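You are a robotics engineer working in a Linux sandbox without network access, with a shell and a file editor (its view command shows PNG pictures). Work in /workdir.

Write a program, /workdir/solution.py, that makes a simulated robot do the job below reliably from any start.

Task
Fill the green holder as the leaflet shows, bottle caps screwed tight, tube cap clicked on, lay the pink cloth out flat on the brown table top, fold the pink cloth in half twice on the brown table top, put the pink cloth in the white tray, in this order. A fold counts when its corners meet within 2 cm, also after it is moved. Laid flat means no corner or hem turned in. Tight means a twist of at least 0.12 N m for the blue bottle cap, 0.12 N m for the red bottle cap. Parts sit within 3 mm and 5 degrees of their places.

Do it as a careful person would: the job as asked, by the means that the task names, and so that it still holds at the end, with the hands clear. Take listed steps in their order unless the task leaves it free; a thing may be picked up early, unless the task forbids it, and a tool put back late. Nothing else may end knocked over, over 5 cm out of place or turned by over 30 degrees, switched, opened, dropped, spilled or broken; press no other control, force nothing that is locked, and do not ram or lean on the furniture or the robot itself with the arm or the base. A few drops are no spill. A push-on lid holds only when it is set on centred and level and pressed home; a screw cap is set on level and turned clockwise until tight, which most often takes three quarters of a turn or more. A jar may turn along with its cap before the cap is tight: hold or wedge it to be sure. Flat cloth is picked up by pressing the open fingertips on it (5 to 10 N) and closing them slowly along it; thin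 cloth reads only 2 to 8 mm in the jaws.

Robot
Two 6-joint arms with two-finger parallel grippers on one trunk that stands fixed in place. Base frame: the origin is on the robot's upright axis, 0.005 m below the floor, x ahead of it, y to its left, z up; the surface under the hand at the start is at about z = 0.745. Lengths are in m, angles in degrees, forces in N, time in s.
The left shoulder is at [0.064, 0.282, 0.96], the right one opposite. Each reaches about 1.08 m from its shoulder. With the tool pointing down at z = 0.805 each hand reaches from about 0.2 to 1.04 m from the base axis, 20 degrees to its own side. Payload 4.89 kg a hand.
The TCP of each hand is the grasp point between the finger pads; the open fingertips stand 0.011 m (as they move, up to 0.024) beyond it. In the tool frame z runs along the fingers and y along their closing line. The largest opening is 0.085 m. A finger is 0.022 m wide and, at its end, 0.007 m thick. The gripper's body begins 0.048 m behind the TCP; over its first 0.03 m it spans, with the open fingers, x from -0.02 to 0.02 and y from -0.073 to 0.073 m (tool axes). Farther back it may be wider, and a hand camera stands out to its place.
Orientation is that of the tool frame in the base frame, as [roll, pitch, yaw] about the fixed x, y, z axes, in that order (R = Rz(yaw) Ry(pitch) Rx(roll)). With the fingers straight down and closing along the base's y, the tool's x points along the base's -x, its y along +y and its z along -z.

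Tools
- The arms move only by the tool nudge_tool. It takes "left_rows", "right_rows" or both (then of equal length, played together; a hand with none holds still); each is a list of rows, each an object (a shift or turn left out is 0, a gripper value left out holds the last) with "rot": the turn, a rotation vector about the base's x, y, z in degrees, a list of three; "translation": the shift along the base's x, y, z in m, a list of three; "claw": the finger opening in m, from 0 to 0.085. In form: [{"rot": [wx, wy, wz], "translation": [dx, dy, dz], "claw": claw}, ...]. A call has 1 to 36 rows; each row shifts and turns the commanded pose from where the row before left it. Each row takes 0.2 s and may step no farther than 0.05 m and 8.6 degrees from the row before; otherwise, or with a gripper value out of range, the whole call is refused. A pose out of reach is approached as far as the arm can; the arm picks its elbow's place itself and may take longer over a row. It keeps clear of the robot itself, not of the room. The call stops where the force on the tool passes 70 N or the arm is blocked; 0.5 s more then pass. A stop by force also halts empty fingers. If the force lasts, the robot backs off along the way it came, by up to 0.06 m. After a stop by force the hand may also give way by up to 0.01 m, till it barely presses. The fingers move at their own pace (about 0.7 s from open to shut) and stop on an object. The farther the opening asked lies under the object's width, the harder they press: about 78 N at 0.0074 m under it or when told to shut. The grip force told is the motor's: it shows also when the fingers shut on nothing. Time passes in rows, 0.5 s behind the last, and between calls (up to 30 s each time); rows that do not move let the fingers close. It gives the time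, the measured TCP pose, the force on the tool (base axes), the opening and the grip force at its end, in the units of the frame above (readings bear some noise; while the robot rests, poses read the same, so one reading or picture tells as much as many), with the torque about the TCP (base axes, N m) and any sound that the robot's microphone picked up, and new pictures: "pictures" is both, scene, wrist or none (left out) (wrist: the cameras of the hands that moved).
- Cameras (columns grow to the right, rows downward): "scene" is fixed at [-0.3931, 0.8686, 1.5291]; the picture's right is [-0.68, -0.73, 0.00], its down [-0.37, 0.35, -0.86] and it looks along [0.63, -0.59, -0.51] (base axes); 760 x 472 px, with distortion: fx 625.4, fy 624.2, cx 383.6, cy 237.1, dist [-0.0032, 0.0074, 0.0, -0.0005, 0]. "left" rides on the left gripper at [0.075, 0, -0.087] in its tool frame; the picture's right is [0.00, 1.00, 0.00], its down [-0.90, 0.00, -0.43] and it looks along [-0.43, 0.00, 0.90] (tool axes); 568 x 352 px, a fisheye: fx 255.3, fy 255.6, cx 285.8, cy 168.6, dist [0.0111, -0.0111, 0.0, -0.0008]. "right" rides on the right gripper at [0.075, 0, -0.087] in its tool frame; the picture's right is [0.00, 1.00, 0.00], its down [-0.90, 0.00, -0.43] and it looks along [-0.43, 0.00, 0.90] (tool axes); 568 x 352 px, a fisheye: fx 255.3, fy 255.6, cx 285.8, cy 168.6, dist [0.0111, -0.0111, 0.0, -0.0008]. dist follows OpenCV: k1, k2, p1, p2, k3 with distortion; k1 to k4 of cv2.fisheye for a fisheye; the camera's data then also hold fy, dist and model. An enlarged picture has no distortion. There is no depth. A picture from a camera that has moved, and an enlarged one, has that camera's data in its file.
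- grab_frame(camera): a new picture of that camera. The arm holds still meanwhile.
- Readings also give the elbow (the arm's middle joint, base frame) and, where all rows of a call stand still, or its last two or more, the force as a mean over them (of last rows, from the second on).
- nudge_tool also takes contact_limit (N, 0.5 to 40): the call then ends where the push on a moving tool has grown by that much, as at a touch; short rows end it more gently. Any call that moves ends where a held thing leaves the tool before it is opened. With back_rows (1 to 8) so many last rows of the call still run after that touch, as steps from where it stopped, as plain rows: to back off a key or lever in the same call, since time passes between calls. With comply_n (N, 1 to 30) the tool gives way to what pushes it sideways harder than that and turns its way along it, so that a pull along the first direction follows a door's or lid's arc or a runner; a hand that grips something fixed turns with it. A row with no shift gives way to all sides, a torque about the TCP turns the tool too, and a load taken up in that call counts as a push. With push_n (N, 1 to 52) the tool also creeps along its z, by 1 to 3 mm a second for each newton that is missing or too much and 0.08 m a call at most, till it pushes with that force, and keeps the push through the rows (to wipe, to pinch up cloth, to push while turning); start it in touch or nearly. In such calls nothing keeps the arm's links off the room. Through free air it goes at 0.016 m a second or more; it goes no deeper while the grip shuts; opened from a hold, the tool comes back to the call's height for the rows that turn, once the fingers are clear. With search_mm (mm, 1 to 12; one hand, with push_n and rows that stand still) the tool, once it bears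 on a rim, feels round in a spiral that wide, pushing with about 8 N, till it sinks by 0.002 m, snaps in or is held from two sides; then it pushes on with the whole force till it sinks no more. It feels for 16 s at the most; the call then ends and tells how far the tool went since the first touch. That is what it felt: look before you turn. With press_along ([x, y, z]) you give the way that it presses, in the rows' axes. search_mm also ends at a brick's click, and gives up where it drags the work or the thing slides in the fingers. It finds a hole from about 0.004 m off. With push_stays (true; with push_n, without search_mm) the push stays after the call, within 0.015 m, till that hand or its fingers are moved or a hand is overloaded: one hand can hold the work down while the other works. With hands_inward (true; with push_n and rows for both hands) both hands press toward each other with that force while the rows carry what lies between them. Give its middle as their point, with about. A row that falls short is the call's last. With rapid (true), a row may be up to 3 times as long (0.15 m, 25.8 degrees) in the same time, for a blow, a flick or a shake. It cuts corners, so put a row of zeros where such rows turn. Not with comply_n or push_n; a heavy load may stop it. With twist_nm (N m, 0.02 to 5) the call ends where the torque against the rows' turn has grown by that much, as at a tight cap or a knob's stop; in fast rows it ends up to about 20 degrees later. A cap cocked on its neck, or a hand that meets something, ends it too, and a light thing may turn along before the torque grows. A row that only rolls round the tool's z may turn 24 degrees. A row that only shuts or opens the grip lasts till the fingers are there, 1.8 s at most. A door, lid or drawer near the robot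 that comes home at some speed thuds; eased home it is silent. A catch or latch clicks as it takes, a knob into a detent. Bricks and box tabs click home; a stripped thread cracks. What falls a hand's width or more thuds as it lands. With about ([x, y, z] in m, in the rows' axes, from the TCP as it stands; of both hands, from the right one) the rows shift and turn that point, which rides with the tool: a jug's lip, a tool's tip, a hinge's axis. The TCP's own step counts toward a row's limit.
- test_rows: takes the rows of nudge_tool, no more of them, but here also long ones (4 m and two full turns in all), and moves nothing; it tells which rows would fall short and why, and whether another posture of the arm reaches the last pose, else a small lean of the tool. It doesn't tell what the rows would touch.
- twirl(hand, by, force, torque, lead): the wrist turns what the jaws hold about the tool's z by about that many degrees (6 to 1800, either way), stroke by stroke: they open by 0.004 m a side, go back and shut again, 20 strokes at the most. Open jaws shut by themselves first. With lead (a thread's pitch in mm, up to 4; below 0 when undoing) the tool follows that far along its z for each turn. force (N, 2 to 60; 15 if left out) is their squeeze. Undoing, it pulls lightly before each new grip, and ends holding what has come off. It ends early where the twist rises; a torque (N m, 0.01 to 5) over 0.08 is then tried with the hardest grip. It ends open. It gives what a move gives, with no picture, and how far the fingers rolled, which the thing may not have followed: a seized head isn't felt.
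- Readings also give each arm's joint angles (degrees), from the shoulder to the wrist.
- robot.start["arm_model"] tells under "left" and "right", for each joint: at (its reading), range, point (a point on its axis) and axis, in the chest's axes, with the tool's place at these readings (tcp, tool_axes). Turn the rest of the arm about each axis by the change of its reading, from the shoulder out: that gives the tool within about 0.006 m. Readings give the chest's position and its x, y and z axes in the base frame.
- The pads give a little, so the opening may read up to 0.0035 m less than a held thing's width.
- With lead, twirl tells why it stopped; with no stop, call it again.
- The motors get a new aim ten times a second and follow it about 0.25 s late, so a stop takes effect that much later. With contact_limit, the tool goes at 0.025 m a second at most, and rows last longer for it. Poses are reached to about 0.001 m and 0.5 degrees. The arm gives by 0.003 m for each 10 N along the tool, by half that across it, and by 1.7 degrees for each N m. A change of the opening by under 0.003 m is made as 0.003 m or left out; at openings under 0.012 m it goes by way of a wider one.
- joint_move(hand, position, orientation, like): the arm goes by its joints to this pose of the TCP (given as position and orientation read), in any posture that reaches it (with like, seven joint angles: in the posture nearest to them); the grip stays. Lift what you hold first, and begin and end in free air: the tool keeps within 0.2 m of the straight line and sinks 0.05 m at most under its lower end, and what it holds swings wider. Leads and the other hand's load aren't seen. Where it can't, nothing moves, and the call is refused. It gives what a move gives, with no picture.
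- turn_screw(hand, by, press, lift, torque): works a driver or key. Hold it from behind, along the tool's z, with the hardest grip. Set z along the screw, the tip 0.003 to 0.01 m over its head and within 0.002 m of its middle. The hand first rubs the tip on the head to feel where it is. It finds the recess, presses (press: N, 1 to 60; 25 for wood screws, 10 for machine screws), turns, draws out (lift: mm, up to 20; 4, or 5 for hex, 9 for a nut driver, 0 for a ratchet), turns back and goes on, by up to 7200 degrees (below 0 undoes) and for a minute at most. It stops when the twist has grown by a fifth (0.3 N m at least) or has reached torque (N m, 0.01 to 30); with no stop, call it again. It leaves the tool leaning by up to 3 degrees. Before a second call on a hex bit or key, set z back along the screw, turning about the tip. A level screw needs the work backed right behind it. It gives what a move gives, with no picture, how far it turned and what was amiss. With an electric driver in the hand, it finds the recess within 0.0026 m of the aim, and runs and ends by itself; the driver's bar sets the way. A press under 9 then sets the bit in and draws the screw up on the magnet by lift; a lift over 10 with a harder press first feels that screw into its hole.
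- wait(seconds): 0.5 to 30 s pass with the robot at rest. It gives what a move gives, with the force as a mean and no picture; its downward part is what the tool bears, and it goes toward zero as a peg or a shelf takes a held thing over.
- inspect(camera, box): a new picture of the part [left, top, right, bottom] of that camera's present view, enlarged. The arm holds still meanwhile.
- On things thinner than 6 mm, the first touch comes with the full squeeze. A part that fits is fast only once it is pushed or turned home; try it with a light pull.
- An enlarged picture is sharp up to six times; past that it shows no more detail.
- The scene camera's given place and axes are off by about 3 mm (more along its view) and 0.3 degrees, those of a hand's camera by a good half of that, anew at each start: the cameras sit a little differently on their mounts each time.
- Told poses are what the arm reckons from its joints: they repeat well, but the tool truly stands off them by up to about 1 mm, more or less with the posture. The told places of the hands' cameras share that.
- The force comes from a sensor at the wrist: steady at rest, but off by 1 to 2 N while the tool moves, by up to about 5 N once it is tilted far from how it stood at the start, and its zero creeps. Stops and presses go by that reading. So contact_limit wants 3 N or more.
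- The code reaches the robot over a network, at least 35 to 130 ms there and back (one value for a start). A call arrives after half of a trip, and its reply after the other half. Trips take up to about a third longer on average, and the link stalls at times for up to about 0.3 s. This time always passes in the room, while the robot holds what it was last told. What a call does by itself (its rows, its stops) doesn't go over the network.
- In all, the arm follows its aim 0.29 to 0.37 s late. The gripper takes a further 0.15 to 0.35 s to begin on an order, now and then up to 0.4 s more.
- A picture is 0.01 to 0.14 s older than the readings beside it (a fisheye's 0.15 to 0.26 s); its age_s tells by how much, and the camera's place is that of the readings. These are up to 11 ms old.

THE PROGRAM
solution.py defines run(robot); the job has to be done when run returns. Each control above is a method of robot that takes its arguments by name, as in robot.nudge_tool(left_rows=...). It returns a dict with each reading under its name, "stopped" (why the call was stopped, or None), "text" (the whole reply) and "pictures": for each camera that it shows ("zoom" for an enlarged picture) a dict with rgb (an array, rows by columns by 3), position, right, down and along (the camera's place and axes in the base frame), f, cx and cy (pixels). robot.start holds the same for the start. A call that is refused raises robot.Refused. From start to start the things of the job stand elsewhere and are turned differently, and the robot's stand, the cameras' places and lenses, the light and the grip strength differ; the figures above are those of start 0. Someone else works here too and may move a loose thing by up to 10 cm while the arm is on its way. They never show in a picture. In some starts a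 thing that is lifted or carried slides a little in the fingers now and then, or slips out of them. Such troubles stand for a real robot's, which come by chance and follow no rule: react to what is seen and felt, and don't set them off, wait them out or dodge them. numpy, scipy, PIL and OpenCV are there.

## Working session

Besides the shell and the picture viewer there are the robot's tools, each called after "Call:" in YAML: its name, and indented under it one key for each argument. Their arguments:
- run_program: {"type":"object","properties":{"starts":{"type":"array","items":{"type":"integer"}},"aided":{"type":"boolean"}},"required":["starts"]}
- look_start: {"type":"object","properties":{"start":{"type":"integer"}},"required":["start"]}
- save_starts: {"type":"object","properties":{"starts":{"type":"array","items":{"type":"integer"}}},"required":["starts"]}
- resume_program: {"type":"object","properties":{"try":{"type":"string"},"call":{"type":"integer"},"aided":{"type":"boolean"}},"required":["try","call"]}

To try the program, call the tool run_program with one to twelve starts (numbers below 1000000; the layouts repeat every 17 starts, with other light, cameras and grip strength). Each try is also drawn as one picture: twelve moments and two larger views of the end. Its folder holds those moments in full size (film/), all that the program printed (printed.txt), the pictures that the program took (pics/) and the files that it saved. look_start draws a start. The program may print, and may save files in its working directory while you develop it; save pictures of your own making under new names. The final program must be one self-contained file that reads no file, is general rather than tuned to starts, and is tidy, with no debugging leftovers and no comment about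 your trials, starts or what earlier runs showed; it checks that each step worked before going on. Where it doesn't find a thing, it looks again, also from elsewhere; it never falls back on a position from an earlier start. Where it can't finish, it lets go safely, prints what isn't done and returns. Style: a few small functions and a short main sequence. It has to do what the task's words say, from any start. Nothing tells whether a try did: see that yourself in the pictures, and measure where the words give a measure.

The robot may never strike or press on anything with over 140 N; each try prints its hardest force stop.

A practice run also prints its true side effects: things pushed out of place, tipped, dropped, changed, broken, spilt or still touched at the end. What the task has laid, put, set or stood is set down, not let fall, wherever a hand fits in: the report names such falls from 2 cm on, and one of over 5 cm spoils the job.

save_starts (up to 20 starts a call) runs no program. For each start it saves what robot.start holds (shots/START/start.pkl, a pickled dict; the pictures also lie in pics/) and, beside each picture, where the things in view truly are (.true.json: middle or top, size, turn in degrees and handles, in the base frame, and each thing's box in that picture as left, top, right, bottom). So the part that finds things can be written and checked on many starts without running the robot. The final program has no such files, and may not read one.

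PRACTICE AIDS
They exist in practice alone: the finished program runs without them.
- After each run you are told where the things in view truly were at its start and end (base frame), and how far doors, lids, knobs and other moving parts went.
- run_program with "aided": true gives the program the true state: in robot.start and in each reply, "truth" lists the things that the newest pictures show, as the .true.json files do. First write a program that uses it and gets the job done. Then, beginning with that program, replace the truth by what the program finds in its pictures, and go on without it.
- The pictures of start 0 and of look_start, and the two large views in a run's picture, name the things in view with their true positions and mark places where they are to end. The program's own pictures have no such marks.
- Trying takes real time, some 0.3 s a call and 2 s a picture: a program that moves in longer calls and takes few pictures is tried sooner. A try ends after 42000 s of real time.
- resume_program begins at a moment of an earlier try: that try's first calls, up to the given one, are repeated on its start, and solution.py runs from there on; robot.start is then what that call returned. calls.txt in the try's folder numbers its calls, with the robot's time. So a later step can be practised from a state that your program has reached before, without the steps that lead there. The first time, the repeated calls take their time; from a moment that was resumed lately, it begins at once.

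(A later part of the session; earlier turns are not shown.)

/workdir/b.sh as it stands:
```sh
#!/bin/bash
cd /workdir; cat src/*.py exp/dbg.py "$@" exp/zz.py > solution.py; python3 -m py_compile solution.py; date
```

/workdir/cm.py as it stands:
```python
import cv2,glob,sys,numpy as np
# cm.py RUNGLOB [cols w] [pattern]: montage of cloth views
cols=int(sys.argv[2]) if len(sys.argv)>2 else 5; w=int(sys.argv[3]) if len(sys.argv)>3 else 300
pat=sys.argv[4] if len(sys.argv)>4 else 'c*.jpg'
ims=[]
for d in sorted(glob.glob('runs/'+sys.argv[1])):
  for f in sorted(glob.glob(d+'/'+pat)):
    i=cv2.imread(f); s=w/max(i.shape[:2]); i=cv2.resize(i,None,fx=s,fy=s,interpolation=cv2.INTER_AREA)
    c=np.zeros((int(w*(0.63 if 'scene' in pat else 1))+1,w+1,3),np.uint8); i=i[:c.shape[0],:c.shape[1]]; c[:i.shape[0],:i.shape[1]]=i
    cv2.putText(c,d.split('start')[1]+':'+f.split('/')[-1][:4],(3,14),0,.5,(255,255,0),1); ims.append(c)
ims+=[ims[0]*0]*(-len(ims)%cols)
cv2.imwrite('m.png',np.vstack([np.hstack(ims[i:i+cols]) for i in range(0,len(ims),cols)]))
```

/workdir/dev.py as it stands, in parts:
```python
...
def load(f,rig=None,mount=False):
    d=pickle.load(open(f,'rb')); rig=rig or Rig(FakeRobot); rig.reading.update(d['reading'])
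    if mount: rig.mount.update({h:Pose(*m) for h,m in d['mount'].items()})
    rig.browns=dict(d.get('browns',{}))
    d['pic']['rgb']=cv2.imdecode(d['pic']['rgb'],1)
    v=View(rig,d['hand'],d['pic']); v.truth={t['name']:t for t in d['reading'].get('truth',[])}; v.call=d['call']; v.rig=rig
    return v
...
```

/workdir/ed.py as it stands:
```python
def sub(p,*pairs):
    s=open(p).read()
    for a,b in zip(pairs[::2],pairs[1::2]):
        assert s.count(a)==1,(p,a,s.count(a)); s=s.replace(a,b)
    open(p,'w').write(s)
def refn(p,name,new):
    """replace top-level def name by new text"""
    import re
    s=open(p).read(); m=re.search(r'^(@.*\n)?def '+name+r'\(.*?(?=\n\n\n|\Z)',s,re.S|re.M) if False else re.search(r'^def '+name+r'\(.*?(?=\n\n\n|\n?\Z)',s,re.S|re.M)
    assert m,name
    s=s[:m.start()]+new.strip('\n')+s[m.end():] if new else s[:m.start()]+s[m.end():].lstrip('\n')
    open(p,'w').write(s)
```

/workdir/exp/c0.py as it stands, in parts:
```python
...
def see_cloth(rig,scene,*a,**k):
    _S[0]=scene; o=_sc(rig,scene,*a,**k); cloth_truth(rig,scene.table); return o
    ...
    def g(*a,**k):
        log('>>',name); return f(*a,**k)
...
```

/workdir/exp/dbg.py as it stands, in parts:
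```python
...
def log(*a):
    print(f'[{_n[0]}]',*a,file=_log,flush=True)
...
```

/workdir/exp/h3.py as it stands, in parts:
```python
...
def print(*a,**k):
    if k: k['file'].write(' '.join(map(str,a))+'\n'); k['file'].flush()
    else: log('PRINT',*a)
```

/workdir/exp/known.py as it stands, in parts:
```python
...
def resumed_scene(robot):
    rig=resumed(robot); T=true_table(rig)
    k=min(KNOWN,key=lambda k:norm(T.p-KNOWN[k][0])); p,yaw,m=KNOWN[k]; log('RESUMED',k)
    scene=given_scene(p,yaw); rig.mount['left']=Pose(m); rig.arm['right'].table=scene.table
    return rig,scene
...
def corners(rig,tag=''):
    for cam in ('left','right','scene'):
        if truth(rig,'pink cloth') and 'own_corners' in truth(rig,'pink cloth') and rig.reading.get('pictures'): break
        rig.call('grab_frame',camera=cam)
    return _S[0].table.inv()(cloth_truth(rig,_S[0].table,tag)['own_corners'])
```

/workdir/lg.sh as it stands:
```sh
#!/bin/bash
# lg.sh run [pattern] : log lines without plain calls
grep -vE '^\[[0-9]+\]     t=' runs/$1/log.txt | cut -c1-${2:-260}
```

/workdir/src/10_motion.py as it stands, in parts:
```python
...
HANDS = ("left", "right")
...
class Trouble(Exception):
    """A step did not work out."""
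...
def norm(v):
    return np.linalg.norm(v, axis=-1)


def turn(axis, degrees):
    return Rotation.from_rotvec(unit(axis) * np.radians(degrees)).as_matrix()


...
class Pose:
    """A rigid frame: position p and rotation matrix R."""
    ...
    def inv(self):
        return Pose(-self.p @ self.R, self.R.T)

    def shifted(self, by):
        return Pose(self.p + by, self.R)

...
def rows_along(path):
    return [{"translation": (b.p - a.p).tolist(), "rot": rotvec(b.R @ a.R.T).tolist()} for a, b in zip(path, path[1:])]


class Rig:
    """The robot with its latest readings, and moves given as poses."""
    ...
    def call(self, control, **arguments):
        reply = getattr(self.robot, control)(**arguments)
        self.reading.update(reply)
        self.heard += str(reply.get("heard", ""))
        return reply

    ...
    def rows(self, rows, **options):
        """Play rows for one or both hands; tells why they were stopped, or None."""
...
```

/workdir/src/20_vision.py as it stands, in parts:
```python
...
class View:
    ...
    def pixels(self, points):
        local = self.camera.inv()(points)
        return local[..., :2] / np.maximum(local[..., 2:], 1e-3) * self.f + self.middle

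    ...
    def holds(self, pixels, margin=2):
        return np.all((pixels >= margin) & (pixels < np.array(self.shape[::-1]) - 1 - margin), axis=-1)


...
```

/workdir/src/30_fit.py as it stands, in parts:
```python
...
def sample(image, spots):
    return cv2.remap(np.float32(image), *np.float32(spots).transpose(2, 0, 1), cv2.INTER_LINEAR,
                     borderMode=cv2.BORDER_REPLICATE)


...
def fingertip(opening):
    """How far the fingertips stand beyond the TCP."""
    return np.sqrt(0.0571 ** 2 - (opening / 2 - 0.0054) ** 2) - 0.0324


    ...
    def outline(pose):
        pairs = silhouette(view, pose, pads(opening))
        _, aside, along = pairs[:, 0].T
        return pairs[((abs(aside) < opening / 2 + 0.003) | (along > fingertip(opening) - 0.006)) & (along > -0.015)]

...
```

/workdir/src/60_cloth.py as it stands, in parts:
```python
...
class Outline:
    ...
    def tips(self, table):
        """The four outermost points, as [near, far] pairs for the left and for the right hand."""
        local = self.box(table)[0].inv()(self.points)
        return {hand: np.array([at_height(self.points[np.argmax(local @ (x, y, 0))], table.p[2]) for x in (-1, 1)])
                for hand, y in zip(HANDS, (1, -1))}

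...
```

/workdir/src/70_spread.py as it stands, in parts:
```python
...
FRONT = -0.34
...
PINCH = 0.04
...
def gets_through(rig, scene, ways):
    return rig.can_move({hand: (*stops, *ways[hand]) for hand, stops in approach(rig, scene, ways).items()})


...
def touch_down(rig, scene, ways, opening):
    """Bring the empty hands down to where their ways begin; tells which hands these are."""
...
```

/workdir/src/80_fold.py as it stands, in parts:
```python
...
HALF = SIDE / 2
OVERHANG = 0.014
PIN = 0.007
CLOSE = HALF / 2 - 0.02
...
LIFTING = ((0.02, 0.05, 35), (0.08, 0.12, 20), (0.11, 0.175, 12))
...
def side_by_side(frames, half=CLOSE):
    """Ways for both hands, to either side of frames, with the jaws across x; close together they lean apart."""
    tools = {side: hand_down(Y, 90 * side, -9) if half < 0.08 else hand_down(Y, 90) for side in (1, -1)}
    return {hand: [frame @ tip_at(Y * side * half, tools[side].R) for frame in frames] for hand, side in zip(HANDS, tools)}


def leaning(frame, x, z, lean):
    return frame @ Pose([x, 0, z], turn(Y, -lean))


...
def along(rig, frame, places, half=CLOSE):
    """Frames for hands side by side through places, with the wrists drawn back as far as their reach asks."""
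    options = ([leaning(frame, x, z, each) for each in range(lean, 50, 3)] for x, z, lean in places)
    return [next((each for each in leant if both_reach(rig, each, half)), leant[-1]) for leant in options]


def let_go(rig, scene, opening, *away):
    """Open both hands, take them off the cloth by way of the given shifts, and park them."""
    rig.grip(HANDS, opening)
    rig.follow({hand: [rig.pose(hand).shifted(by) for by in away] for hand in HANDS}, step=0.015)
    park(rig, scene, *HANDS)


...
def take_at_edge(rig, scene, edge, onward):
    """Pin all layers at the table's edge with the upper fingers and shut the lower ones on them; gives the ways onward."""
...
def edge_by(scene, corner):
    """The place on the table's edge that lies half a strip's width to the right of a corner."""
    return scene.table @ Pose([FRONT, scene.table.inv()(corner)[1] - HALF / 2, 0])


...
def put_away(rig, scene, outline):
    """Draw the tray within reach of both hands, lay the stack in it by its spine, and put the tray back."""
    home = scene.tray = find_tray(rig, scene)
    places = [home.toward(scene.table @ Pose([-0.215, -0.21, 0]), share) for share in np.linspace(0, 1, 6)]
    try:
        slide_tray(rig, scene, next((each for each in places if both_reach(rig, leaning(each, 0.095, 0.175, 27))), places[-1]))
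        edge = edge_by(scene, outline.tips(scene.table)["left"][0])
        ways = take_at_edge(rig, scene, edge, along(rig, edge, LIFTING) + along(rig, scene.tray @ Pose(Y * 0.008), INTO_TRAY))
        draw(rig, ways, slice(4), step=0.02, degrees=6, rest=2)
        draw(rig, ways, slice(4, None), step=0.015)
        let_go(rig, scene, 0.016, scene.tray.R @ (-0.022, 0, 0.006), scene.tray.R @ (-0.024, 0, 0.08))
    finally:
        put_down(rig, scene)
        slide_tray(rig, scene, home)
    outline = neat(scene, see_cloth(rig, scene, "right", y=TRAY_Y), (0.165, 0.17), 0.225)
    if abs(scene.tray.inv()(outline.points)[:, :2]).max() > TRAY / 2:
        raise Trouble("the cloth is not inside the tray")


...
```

```bash
cd /workdir && ./lg.sh 070_start10 200 | grep -v OUTLINE; python3 cs.py '070*'; python3 cm.py '070*' 4 400
```

```text
[0] RESUMED 10
[0] >> spread_cloth
[3] CLOTH  [[-0.306, 0.155, 0.002], [-0.025, 0.122, 0.006], [-0.025, -0.15, 0.005], [-0.316, -0.141, 0.002]] 0.92 0.747
[3] >> stretch
[11] CLOTH  [[-0.311, 0.148, 0.002], [-0.016, 0.13, 0.003], [-0.03, -0.158, 0.005], [-0.326, -0.148, 0.002]] 0.98 0.745
[11] FLAT 613.8
[16] PINCH [('left', 0.0023, 24.7, 1.1, 73, 0), ('right', 0.002, 54.6, 0.3, 104, 0)]
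[20] CLOTH held [[-0.355, 0.096, 0.002], [-0.351, 0.098, 0.007], [-0.058, 0.097, 0.008], [-0.058, 0.097, 0.007]] 0.49 0.76
[24] CLOTH free [[-0.355, 0.096, 0.002], [-0.35, 0.098, 0.007], [-0.059, 0.098, 0.009], [-0.058, 0.097, 0.007]] 0.52 0.751
[26] CLOTH  [[-0.355, 0.096, 0.002], [-0.35, 0.098, 0.007], [-0.059, 0.098, 0.009], [-0.058, 0.097, 0.007]] 0.52 0.751
[26] STEP first_fold 0 [0.2987 0.1517] 0.488
[26] >> take_at_edge
[27] NOGO left hand would fall short: row 15 (row 15: the arm would meet the robot's body; short by 0.01 m and 0.0 degrees; another posture of the arm reaches the last pose) right hand would fall shor
[31] SCOOPW 0.007,0.0027
[35] CLOTH held [[-0.208, 0.099, 0.04], [-0.209, 0.101, 0.039], [-0.186, 0.101, 0.009], [-0.184, 0.101, 0.008]] 0.26 0.777
[39] CLOTH free [[-0.191, 0.098, 0.012], [-0.19, 0.1, 0.009], [-0.186, 0.101, 0.008], [-0.184, 0.101, 0.007]] 0.26 0.752
[41] CLOTH  [[-0.191, 0.098, 0.012], [-0.19, 0.1, 0.009], [-0.186, 0.101, 0.008], [-0.184, 0.101, 0.007]] 0.26 0.752
[41] STEP second_fold 0 [0.1534 0.156 ] 0.256
[43] >> slide_tray
[50] TRAY [-0.1982 -0.2355  0.    ] [-0.2014 -0.2338  0.    ] [-0.2008 -0.2355  0.0111]
[50] >> take_at_edge
[51] NOGO left hand would fall short: row 10 (row 10: the arm would meet the robot's body; short by 0.009 m and 0.0 degrees; another posture of the arm reaches the last pose) right hand would fall sho
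[52] NOGO right hand would fall short: row 26 (row 26: the arm would meet the robot's body; short by 0.008 m and 3.0 degrees; no clear posture reaches the last pose from here; it does with the tool tu
[53] NOGO right hand would fall short: row 26 (row 26: the arm would meet the robot's body; short by 0.008 m and 3.0 degrees; no clear posture reaches the last pose from here; it does with the tool tu
[54] NOGO right hand would fall short: row 26 (row 26: the arm would meet the robot's body; short by 0.008 m and 3.0 degrees; no clear posture reaches the last pose from here; it does with the tool tu
[54] SCOOPW 0.085,0.085
[55] CRASH Traceback (most recent call last):
  File "solution.py", line 1639, in put_away
    ways = take_at_edge(rig, scene, edge, along(rig, edge, LIFTING) + along(rig, scene.tray @ Pose(Y * 0.008), INTO_TRAY))
  File "solution.py", line 1829, in g
    try: return f(*a,**k)
                ~^^^^^^^^
  File "solution.py", line 1579, in take_at_edge
    raise Trouble("the hands cannot get at the table's edge")
<run_path>.Trouble: the hands cannot get at the table's edge

During handling of the above exception, another exception occurred:

Traceback (most recent call last):
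  File "solution.py", line 1889, in run
    try: _run(robot)
         ~~~~^^^^^^^
  File "solution.py", line 1886, in run
    put_away(rig, scene, o)
    ~~~~~~~~^^^^^^^^^^^^^^^
  File "solution.py", line 1644, in put_away
    put_down(rig, scene)
    ~~~~~~~~^^^^^^^^^^^^
  File "solution.py", line 1388, in put_down
    park(rig, scene, hand)
    ~~~~^^^^^^^^^^^^^^^^^^
  File "solution.py", line 1279, in park
    rig.move_both({hand: (clear[hand], hand_down(scene.table([-0.33, aside[hand], 0.25]), 180)) for hand in hands})
    ~~~~~~~~~~~~~^^^^^^^^^^^^^^^^^^^^^^^^^^^^^^^^^^^^^^^^^^^^^^^^^^^^^^^^^^^^^^^^^^^^^^^^^^^^^^^^^^^^^^^^^^^^^^^^^^
  File "solution.py", line 217, in move_both
    return self.follow({hand: self.route(hand, *each) for hand, each in stops.items()}, **options)
           ~~~~~~~~~~~^^^^^^^^^^^^^^^^^^^^^^^^^^^^^^^^^^^^^^^^^^^^^^^^^^^^^^^^^^^^^^^^^^^^^^^^^^^^
  File "solution.py", line 207, in follow
    return self.rows(rows, **options)
           ~~~~~~~~~^^^^^^^^^^^^^^^^^
  File "solution.py", line 194, in rows
    reply = self.call("nudge_tool", **part, **options)
  File "solution.py", line 1687, in _logged
    r=_call(self,control,**kw); _n[0]+=1
  File "solution.py", line 175, in call
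    reply = getattr(self.robot, control)(**arguments)
Refused: row 1 steps farther than a row can; nothing moved

070_start10 0.93e4 STR 0.98e4 FLAT@11(skew -1) 0.49e2 
     first_fold@26 [291, 0, 2] [297, 1, 5] box 0.2987 0.1517 0.488 w0.007,0.0027 0.06e0 0.26e0 
     second_fold@41 max 9 [[2,1,-1],[-2,0,0],[-3,-2,3],[4,1,-2]] box 0.1534 0.156  0.256 w0.085,0.085 CRASH
```

View /workdir/m.png

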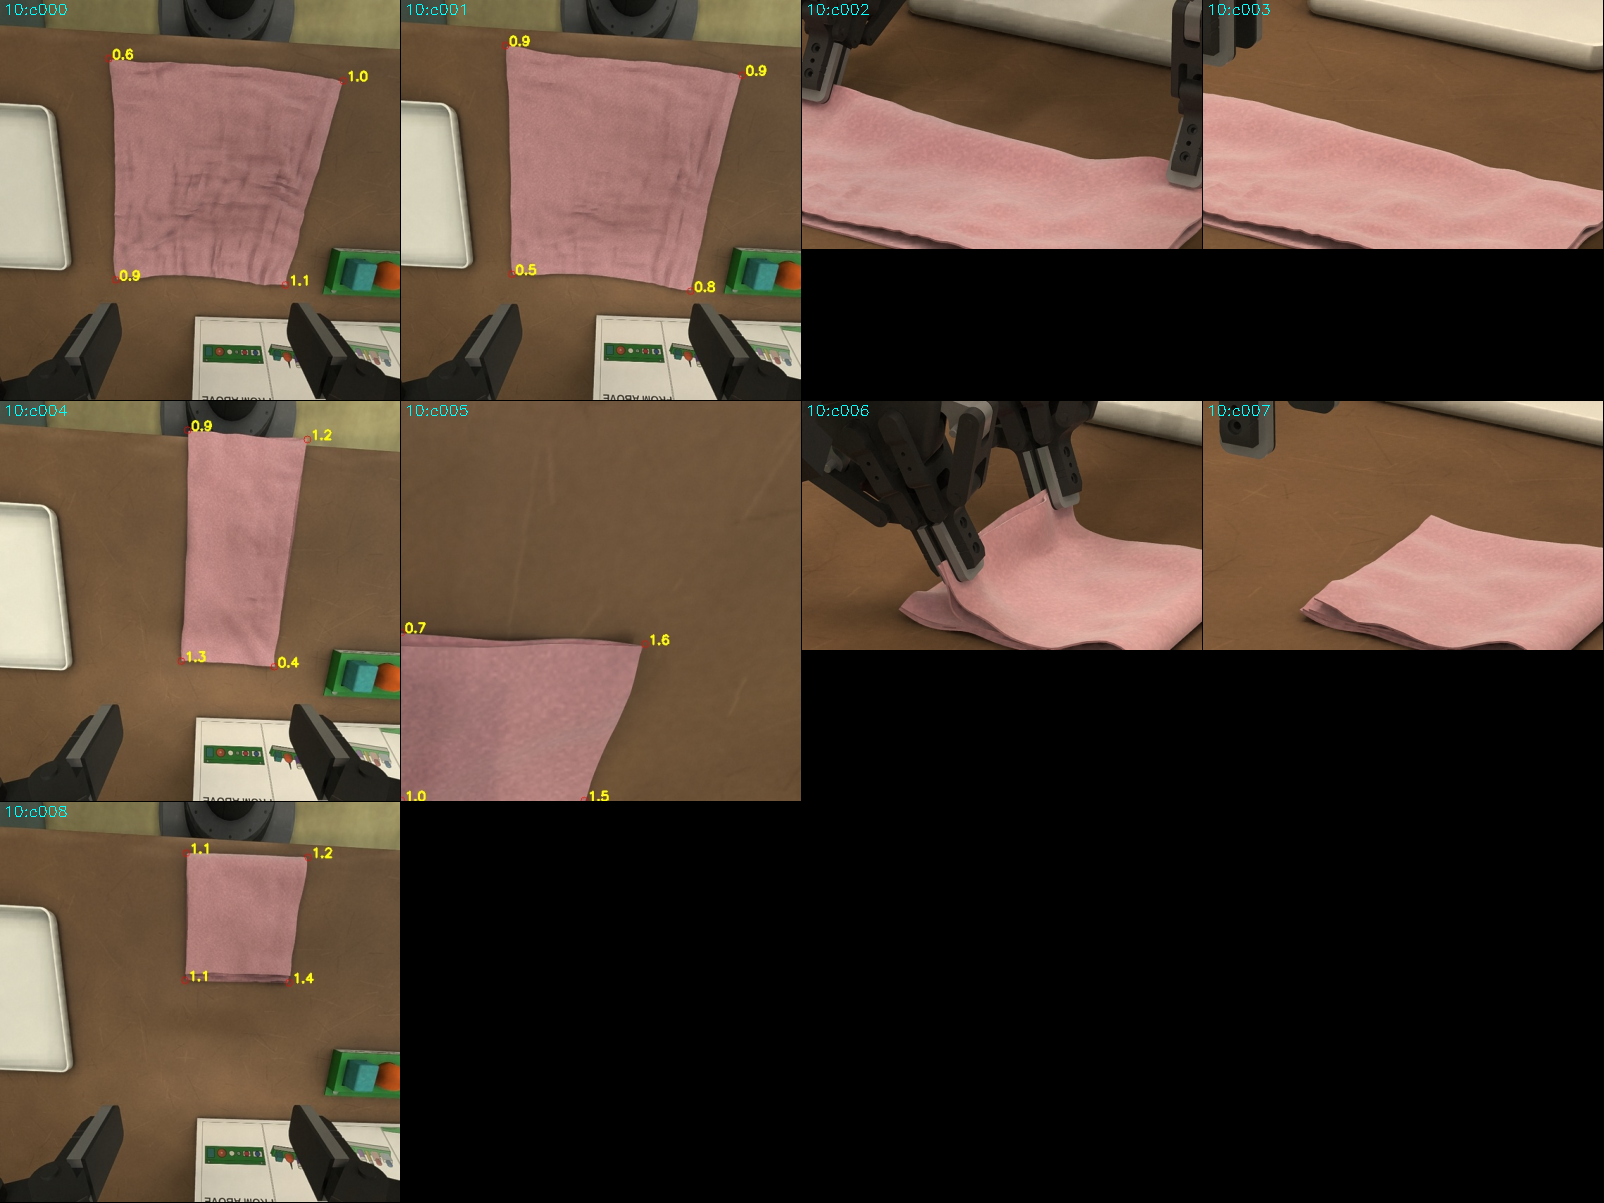

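```bash
cd /workdir && sed -n 262,272p runs/070_start10/calls.txt; grep -E "^\[(29|30|31|32|33|34|44|45|46|47|48)\]" runs/070_start10/log.txt | cut -c1-330; cat > exp/i4.py <<'E'
_z0=[]
def rel(rig,tag):
    c=corners(rig)
    if not _z0: _z0.append(np.argsort(c[:,2]))
    d=((c-c.mean(0))*1000)[_z0[0]]; log('REL',tag,d.round().astype(int).tolist(),'max',round(1000*norm(c[:,None]-c).max()),c.mean(0)); return c
def run(robot):
    rig,scene=resumed_scene(robot); o=see_cloth(rig,scene); rel(rig,'start')
    edge=edge_by(scene,o.tips(scene.table)['left'][0]); x=edge.inv()(o.tips(scene.table)['left'][0])[0]; log('SPINE',x)
    pinning = lambda x: leaning(edge, x, 0.004, 35) @ Pose([-PINCH / 2, 0, fingertip(PINCH) - fingertip(0)])
    ways=side_by_side([pinning(x+.018)]); touch_down(rig,scene,gets_through(rig,scene,ways) and ways,PINCH); rel(rig,'pinned')
    rig.rows({h:[{}]+[{'translation':(edge.R[:,0]*(PIN-x-.018)/5).tolist()}]*5 for h in HANDS},push_n=2,press_along=[0,0,-1]); rel(rig,'slid')
    let_go(rig,scene,PINCH,Z*.04-edge.R[:,0]*.01,Z*.08-edge.R[:,0]*.01)
    o=see_cloth(rig,scene); rel(rig,'free'); log('SPINE',edge.inv()(o.tips(scene.table)['left'][0])[0])
    put_away(rig,scene,o); rel(rig,'end')
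E
./b.sh exp/k0.py exp/c0.py exp/h1.py exp/res.py exp/known.py exp/i4.py
```

```text
262 670.8 s nudge_tool
263 674.5 s nudge_tool
264 674.5 s inspect
265 677.6 s nudge_tool
266 677.7 s inspect
267 679.9 s nudge_tool
268 680.0 s inspect
269 683.0 s nudge_tool
270 685.7 s nudge_tool
271 688.0 s nudge_tool
272 690.8 s nudge_tool
[29]     t=654.0 w=137 nudge  l:[0.4144, 0.0197, 0.7744] [139.7, 7.0, 81.3] F[1.6, -0.1, 0.4] T[-0.03, 0.22, -0.04] w0.0406 g0.0 r:[0.4079, -0.0987, 0.7745] [-139.5, 6.8, -87.0] F[2.4, -0.7, 1.4] T[0.01, 0.39, 0.09] w0.0402 g0.1 
[30]     t=655.9 w=139 nudge {'contact_limit': 8} l:[0.4137, 0.0187, 0.7452] [139.3, 6.7, 81.3] F[0.9, -0.2, 0.1] T[-0.01, 0.12, -0.02] w0.0406 g0.1 r:[0.4081, -0.0988, 0.7452] [-139.5, 6.9, -87.0] F[2.0, -0.4, 2.4] T[-0.02, 0.43, 0.07] w0.0402 g0.0 
[31]     t=659.5 w=152 nudge  l:[0.4166, 0.0189, 0.7562] [142.3, 7.0, 81.6] F[-28.3, -1.2, -20.3] T[-0.25, 1.1, 0.07] w0.007 g18.2 r:[0.4093, -0.0992, 0.7576] [-142.3, 7.3, -87.4] F[-32.1, 3.2, -16.9] T[0.28, 1.24, -0.14] w0.0027 g54.8 
[31] SCOOPW 0.007,0.0027
[32]     t=664.6 w=173 nudge  l:[0.494, 0.0143, 0.8543] [-172.6, 8.8, 88.4] F[0.5, -0.6, 0.2] T[0.09, 0.05, -0.02] w0.0023 g54.5 r:[0.4895, -0.1029, 0.8525] [172.7, 8.8, -94.2] F[0.0, -0.1, 0.6] T[-0.04, -0.03, 0.03] w0.0023 g54.7 
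[33] OUTLINE v 5 area 0.063 edges [] [([-0.266, 0.101], 83, 0.3, [74, 82]), ([-0.259, 0.026], 90, 0.2, [74, 74]), ([-0.184, 0.033], 96, 0.0, [66, 73]), ([-0.183, 0.101], 96, 1.1, [82, 65])]
[34]     t=667.1 w=186 nudge  l:[0.5717, 0.0134, 0.7845] [-155.0, 8.3, 91.0] F[0.2, 0.5, -1.0] T[-0.06, 0.09, 0.02] w0.0023 g54.6 r:[0.5658, -0.1046, 0.7851] [154.8, 8.3, -96.7] F[-0.2, 0.7, -0.2] T[-0.1, -0.05, 0.06] w0.0023 g55.2 
[44]     t=683.0 w=209 nudge  r:[0.5028, -0.3966, 0.8184] [180.0, -0.1, -92.8] F[0.5, -0.2, 0.4] T[0.01, 0.08, 0.03] w0.0304 g0.0 
[45]     t=685.7 w=211 nudge {'contact_limit': 6} r:[0.5027, -0.3968, 0.7683] [179.9, -0.1, -92.9] F[0.2, -0.3, 0.2] T[0.0, 0.05, 0.01] w0.0304 g0.0 
[46]     t=688.0 w=213 nudge  r:[0.5025, -0.3968, 0.7681] [179.9, -0.1, -92.8] F[0.4, -0.5, 0.8] T[0.05, 0.07, 0.07] w0.0027 g50.0 
[47]     t=690.8 w=216 nudge  r:[0.4521, -0.2991, 0.7679] [180.0, 0.0, -93.2] F[1.0, -1.6, 0.6] T[0.03, 0.11, -0.1] w0.0027 g50.1 
[48]     t=692.3 w=218 nudge  r:[0.4521, -0.2991, 0.7679] [180.0, 0.0, -93.2] F[0.4, -0.4, 0.4] T[0.03, 0.06, 0.01] w0.03 g0.1 
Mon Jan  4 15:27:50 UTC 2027
```

```bash
cd /workdir; grep -n "FRONT\|0\.338\|0\.34" src/*.py | cut -c1-170; python3 - <<'E'
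from dev import *
import re
# true table edge from pictures: brown boundary near the front
for run,ids in (('070_start10',(0,4,8)),('063_start102',(47,)),('063_start110',(38,40))):
  t=[l for l in open(f'runs/{run}/log.txt') if 'TABLE' in l]
  if t: m=re.search(r'TABLE (\[.*?\]) (\S+)',t[0]); T=Pose(eval(m[1]),turn(Z,float(m[2])))
  else: T=Pose([0.77226, -0.08081, 0.73586],turn(Z,-2.86))
  for i in ids:
    v=load(f'runs/{run}/view{i:03d}.pkl',mount=True); xs=np.arange(-.37,-.32,.0005); out=[]
    for y in (-.2,-.12,.16,.2):
        p=v.pixels(T(np.c_[xs,0*xs+y,0*xs]))
        if not v.holds(p).all(): continue
        s=sample(v.rgb,p[None])[0]; g=norm(ndimage.gaussian_filter1d(s,2,axis=0,order=1)); out.append(round(xs[g.argmax()],4))
    print(run,i,np.array(out))
E
```

```text
src/40_scene.py:188:        return shadow(view, self.table, [np.array([(x, y, 0) for x in (-0.338, LEAFLET_FROM) for y in (-0.21, 0.588 + beyond)])])
src/70_spread.py:5:FRONT = -0.34
src/70_spread.py:13:OVER_EDGE = ((-0.25, 0.31), (FRONT - 0.06, 0.3), (FRONT - 0.05, 0.05), (-0.2, 0.035))
src/70_spread.py:14:TOWARD_ROBOT = ((-0.12, 0.32), (0.0, 0.31), (-0.02, 0.25), (-0.26, 0.04), (FRONT + 0.03, 0.004))
src/80_fold.py:10:CREASE = Pose([FRONT - OVERHANG + HALF - 0.003, -0.035, 0], turn(Z, 90))
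src/80_fold.py:92:    return scene.table @ Pose([FRONT, scene.table.inv()(corner)[1] - HALF / 2, 0])
070_start10 0 [-0.349  -0.349  -0.3485 -0.3485]
070_start10 4 [-0.3495 -0.3495 -0.349  -0.349 ]
070_start10 8 [-0.349  -0.3485 -0.349  -0.3485]
063_start102 47 [-0.346  -0.3465]
063_start110 38 [-0.348 -0.348]
063_start110 40 [-0.348  -0.3485]
```

```bash
cd /workdir && python3 - <<'E'
from ed import *
sub('src/70_spread.py','FRONT = -0.34\n','FRONT = -0.348\n','(FRONT - 0.06, 0.3), (FRONT - 0.05, 0.05)','(FRONT - 0.052, 0.3), (FRONT - 0.042, 0.05)','(FRONT + 0.03, 0.004)','(FRONT + 0.038, 0.004)')
refn('src/80_fold.py','take_at_edge','''def take_at_edge(rig, scene, end, onward):
    """Pin all layers near their end with the upper fingers, ease them to the table's edge and shut the lower fingers there."""
    pinning = lambda lean, opening: leaning(end, BITE, 0.004, lean) @ Pose([-opening / 2, 0, fingertip(opening) - fingertip(0)])
    for lean in (45, 40, 35, 30):
        pin, slide = pinning(lean, PINCH), end.R[:, 0] * (FRONT + 0.001 - BITE - scene.table.inv()(end.p)[0])
        ways = side_by_side([pin, pin.shifted(slide)] + onward)
        if gets_through(rig, scene, ways):
            break
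    else:
        raise Trouble("the hands cannot get at the table's edge")
    touch_down(rig, scene, ways, PINCH)
    rig.rows({hand: [{}] + [{"translation": (slide / 6).tolist()}] * 6 for hand in HANDS}, push_n=2, press_along=[0, 0, -1])
    openings = np.linspace(PINCH, 0.013, 7).tolist() + [0.0]
    closing = side_by_side([pinning(lean, each).shifted(Z * 0.002 * (each == 0)) for each in openings])
    rig.rows({hand: [{**row, "claw": claw} for row, claw in zip([{}] + rows_along(way), openings[1:] + [0.0])] + [{}] * 4
              for hand, way in closing.items()})
    return {hand: way[2:] for hand, way in ways.items()}
''')
refn('src/80_fold.py','edge_by','''def near_end(scene, outline):
    """A frame in the middle of the folded cloth's near end, lined up on its open side."""
    left, right = (scene.table.inv()(tips[0]) for tips in outline.tips(scene.table).values())
    return scene.table @ Pose([(left[0] + right[0]) / 2, left[1] - HALF / 2, 0])
''')
sub('src/80_fold.py','PIN = 0.007','BITE = 0.018','''        edge = edge_by(scene, outline.tips(scene.table)["left"][0])
        ways = take_at_edge(rig, scene, edge, along(rig, edge, LIFTING) +''','''        spine = near_end(scene, outline)
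        ways = take_at_edge(rig, scene, spine, along(rig, spine, LIFTING) +''')
E
cat > exp/i4.py <<'E'
_z0=[]
def rel(rig,tag):
    c=corners(rig)
    if not _z0: _z0.append(np.argsort(c[:,2]))
    d=((c-c.mean(0))*1000)[_z0[0]]; log('REL',tag,d.round().astype(int).tolist(),'max',round(1000*norm(c[:,None]-c).max()),c.mean(0)); return c
_rr=Rig.rows
def _rows(self,rows,**k):
    if 'push_n' in k: rel(self,'pinned')
    r=_rr(self,rows,**k)
    if 'push_n' in k: self.call('grab_frame',camera='left'); rel(self,'slid')
    return r
Rig.rows=_rows
def run(robot):
    rig,scene=resumed_scene(robot); o=see_cloth(rig,scene); rel(rig,'start')
    put_away(rig,scene,o); rel(rig,'end')
E
./b.sh exp/k0.py exp/c0.py exp/h1.py exp/res.py exp/known.py exp/i4.py
```

```text
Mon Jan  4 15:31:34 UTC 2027
```

Call:
resume_program:
  try: "runs/070_start10"
  call: 266
  aided: true

```text
start 10: the program ran to its end; ended at 740 s after 32 calls; force stops 0; side effects: none; picture: runs/071_start10/film.png
truly, at the start (base frame, m): cleaner dropper bottle middle [0.646, 0.278, 0.777], turned -122.0 degrees; anti-static dropper bottle middle [0.571, 0.332, 0.777], turned -171.0 degrees; yellow dusting brush middle [0.522, 0.293, 0.744], turned 90.0 degrees; purple swab tube middle [0.527, 0.206, 0.773], turned 81.0 degrees; orange dust blower middle [0.648, -0.017, 0.783], turned -34.0 degrees; teal polishing block middle [0.588, 0.444, 0.763], turned 143.0 degrees; blue bottle cap middle [0.576, 0.174, 0.748], turned -175.0 degrees; red bottle cap middle [0.555, 0.037, 0.748], turned -148.0 degrees; white tube cap middle [0.656, 0.124, 0.745], turned 1.0 degrees; pink cloth middle [0.658, -0.137, 0.753], its own corners [[0.667, -0.08, 0.738], [0.727, -0.158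, 0.738], [0.715, -0.253, 0.738], [0.602, -0.123, 0.742]], 29% lying open; brown table top top [0.774, -0.081, 0.737], turned -93.0 degrees; tray top [0.607, -0.403, 0.741], turned -93.0 degrees; white tray middle [0.607, -0.403, 0.747], turned -93.0 degrees; wiping kit leaflet middle [0.914, 0.103, 0.869], turned -92.0 degrees
truly, at the end (base frame, m): cleaner dropper bottle middle [0.734, 0.335, 0.781], turned -91.0 degrees; anti-static dropper bottle middle [0.732, 0.289, 0.781], turned -92.0 degrees; yellow dusting brush middle [0.73, 0.255, 0.798], turned 103.0 degrees; purple swab tube middle [0.729, 0.225, 0.777], turned 21.0 degrees; orange dust blower middle [0.727, 0.183, 0.787], turned -68.0 degrees; teal polishing block middle [0.724, 0.136, 0.767], turned 87.0 degrees; blue bottle cap middle [0.734, 0.335, 0.815], turned -70.0 degrees; red bottle cap middle [0.732, 0.289, 0.815], turned -32.0 degrees; white tube cap middle [0.729, 0.225, 0.811], turned -61.0 degrees; pink cloth middle [0.518, -0.038, 0.741], its own corners [[0.586, 0.027, 0.748], [0.588, 0.029, 0.745], [0.592, 0.029, 0.744], [0.594, 0.029, 0.743]], 26% lying open; brown table top top [0.774, -0.081, 0.737], turned -93.0 degrees; tray top [0.611, -0.401, 0.741], turned -93.0 degrees; white tray middle [0.611, -0.401, 0.747], turned -93.0 degrees
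```

```bash
cd /workdir && ./lg.sh 071_start10 200 | grep -vE "OUTLINE|CLOTH"; grep -B1 -A4 "push_n" runs/071_start10/log.txt | grep t= | cut -c1-330
```

```text
[0] RESUMED 10
[2] REL start [[4, 1, -2], [2, 1, -1], [-2, 0, 0], [-4, -2, 3]] max 10 [-0.1875  0.1001  0.0091]
[4] >> slide_tray
[11] TRAY [-0.1574 -0.3056  0.    ] [-0.1603 -0.3053  0.    ] [-0.1592 -0.3065  0.0111]
[11] >> take_at_edge
[12] NOGO left hand would fall short: row 11, 12 (row 11: the arm would meet the robot's body; short by 0.013 m and 0.0 degrees; another posture of the arm reaches the last pose) right hand would fall
[16] REL pinned [[4, 1, -2], [2, 1, -1], [-2, 0, 0], [-4, -2, 3]] max 10 [-0.1875  0.1001  0.0091]
[18] REL slid [[4, 1, -2], [2, 1, -1], [-2, 0, 0], [-4, -2, 3]] max 10 [-0.1875  0.1001  0.0091]
[19] SCOOPW 0.0,0.0
[24] >> slide_tray
[31] TRAY [-0.1431 -0.3269  0.    ] [-0.1466 -0.3291  0.    ] [-0.1451 -0.3278  0.0111]
[31] CRASH Traceback (most recent call last):
  File "solution.py", line 1898, in run
    try: _run(robot)
         ~~~~^^^^^^^
  File "solution.py", line 1895, in run
    put_away(rig,scene,o); rel(rig,'end')
    ~~~~~~~~^^^^^^^^^^^^^
  File "solution.py", line 1643, in put_away
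    draw(rig, ways, slice(4), step=0.02, degrees=6, rest=2)
    ~~~~^^^^^^^^^^^^^^^^^^^^^^^^^^^^^^^^^^^^^^^^^^^^^^^^^^^
  File "solution.py", line 1824, in draw
    try: return _draw(rig,ways,part,**k)
                ~~~~~^^^^^^^^^^^^^^^^^^^
  File "solution.py", line 1370, in draw
    raise Trouble("the cloth has slipped out")
<run_path>.Trouble: the cloth has slipped out

[17]     t=705.0 w=226 nudge {'push_n': 2, 'press_along': [0, 0, -1]} l:[0.4009, 0.0252, 0.7686] [139.3, 7.0, 81.5] F[2.2, 0.5, 0.5] T[-0.06, 0.29, -0.11] w0.0406 g0.1 r:[0.395, -0.0918, 0.7706] [-139.6, 6.8, -87.0] F[2.1, -0.5, 1.5] T[0.01, 0.35, 0.09] w0.0398 g0.1 
[19]     t=708.4 w=229 nudge  l:[0.4144, 0.0248, 0.785] [139.4, 7.0, 81.5] F[1.0, 0.6, 0.4] T[-0.09, 0.16, -0.09] w0.0 g40.5 r:[0.4091, -0.093, 0.7867] [-139.6, 6.8, -87.0] F[2.3, -0.7, 1.2] T[0.01, 0.35, 0.1] w0.0 g43.1 
```

```bash
cd /workdir && grep -E "^\[(14|15)\]" runs/071_start10/log.txt | cut -c1-500; grep -h "contact_limit': 8" runs/06[3-9]*/log.txt | grep -c stopped;  grep -h "contact_limit': 8" runs/06[3-9]*/log.txt | grep -o "stopped in row [0-9]*" | sort | uniq -c
```

```text
[14]     t=701.7 w=223 nudge  l:[0.4331, 0.0234, 0.7746] [139.3, 7.0, 81.6] F[1.6, 0.1, 1.4] T[-0.01, 0.3, -0.06] w0.0406 g0.0 r:[0.427, -0.0936, 0.7743] [-139.7, 7.1, -87.4] F[2.4, -0.7, 1.8] T[-0.01, 0.42, 0.11] w0.0398 g0.1 
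[15]     t=702.9 w=224 nudge {'contact_limit': 8} l:[0.4329, 0.0234, 0.7712] [139.4, 7.0, 81.6] F[2.5, 0.5, 1.2] T[-0.07, 0.19, -0.11] w0.0406 g0.1 r:[0.4268, -0.0937, 0.7714] [-139.8, 7.1, -87.3] F[2.2, -0.8, 1.2] T[0.03, 0.32, 0.1] w0.0398 g0.0 ["stopped in row 3 (left hand): the force on the tool changed by as much as was asked; the commanded pose now lies on the row's line, as far along as th"]
13
      8 stopped in row 6
      5 stopped in row 7
```

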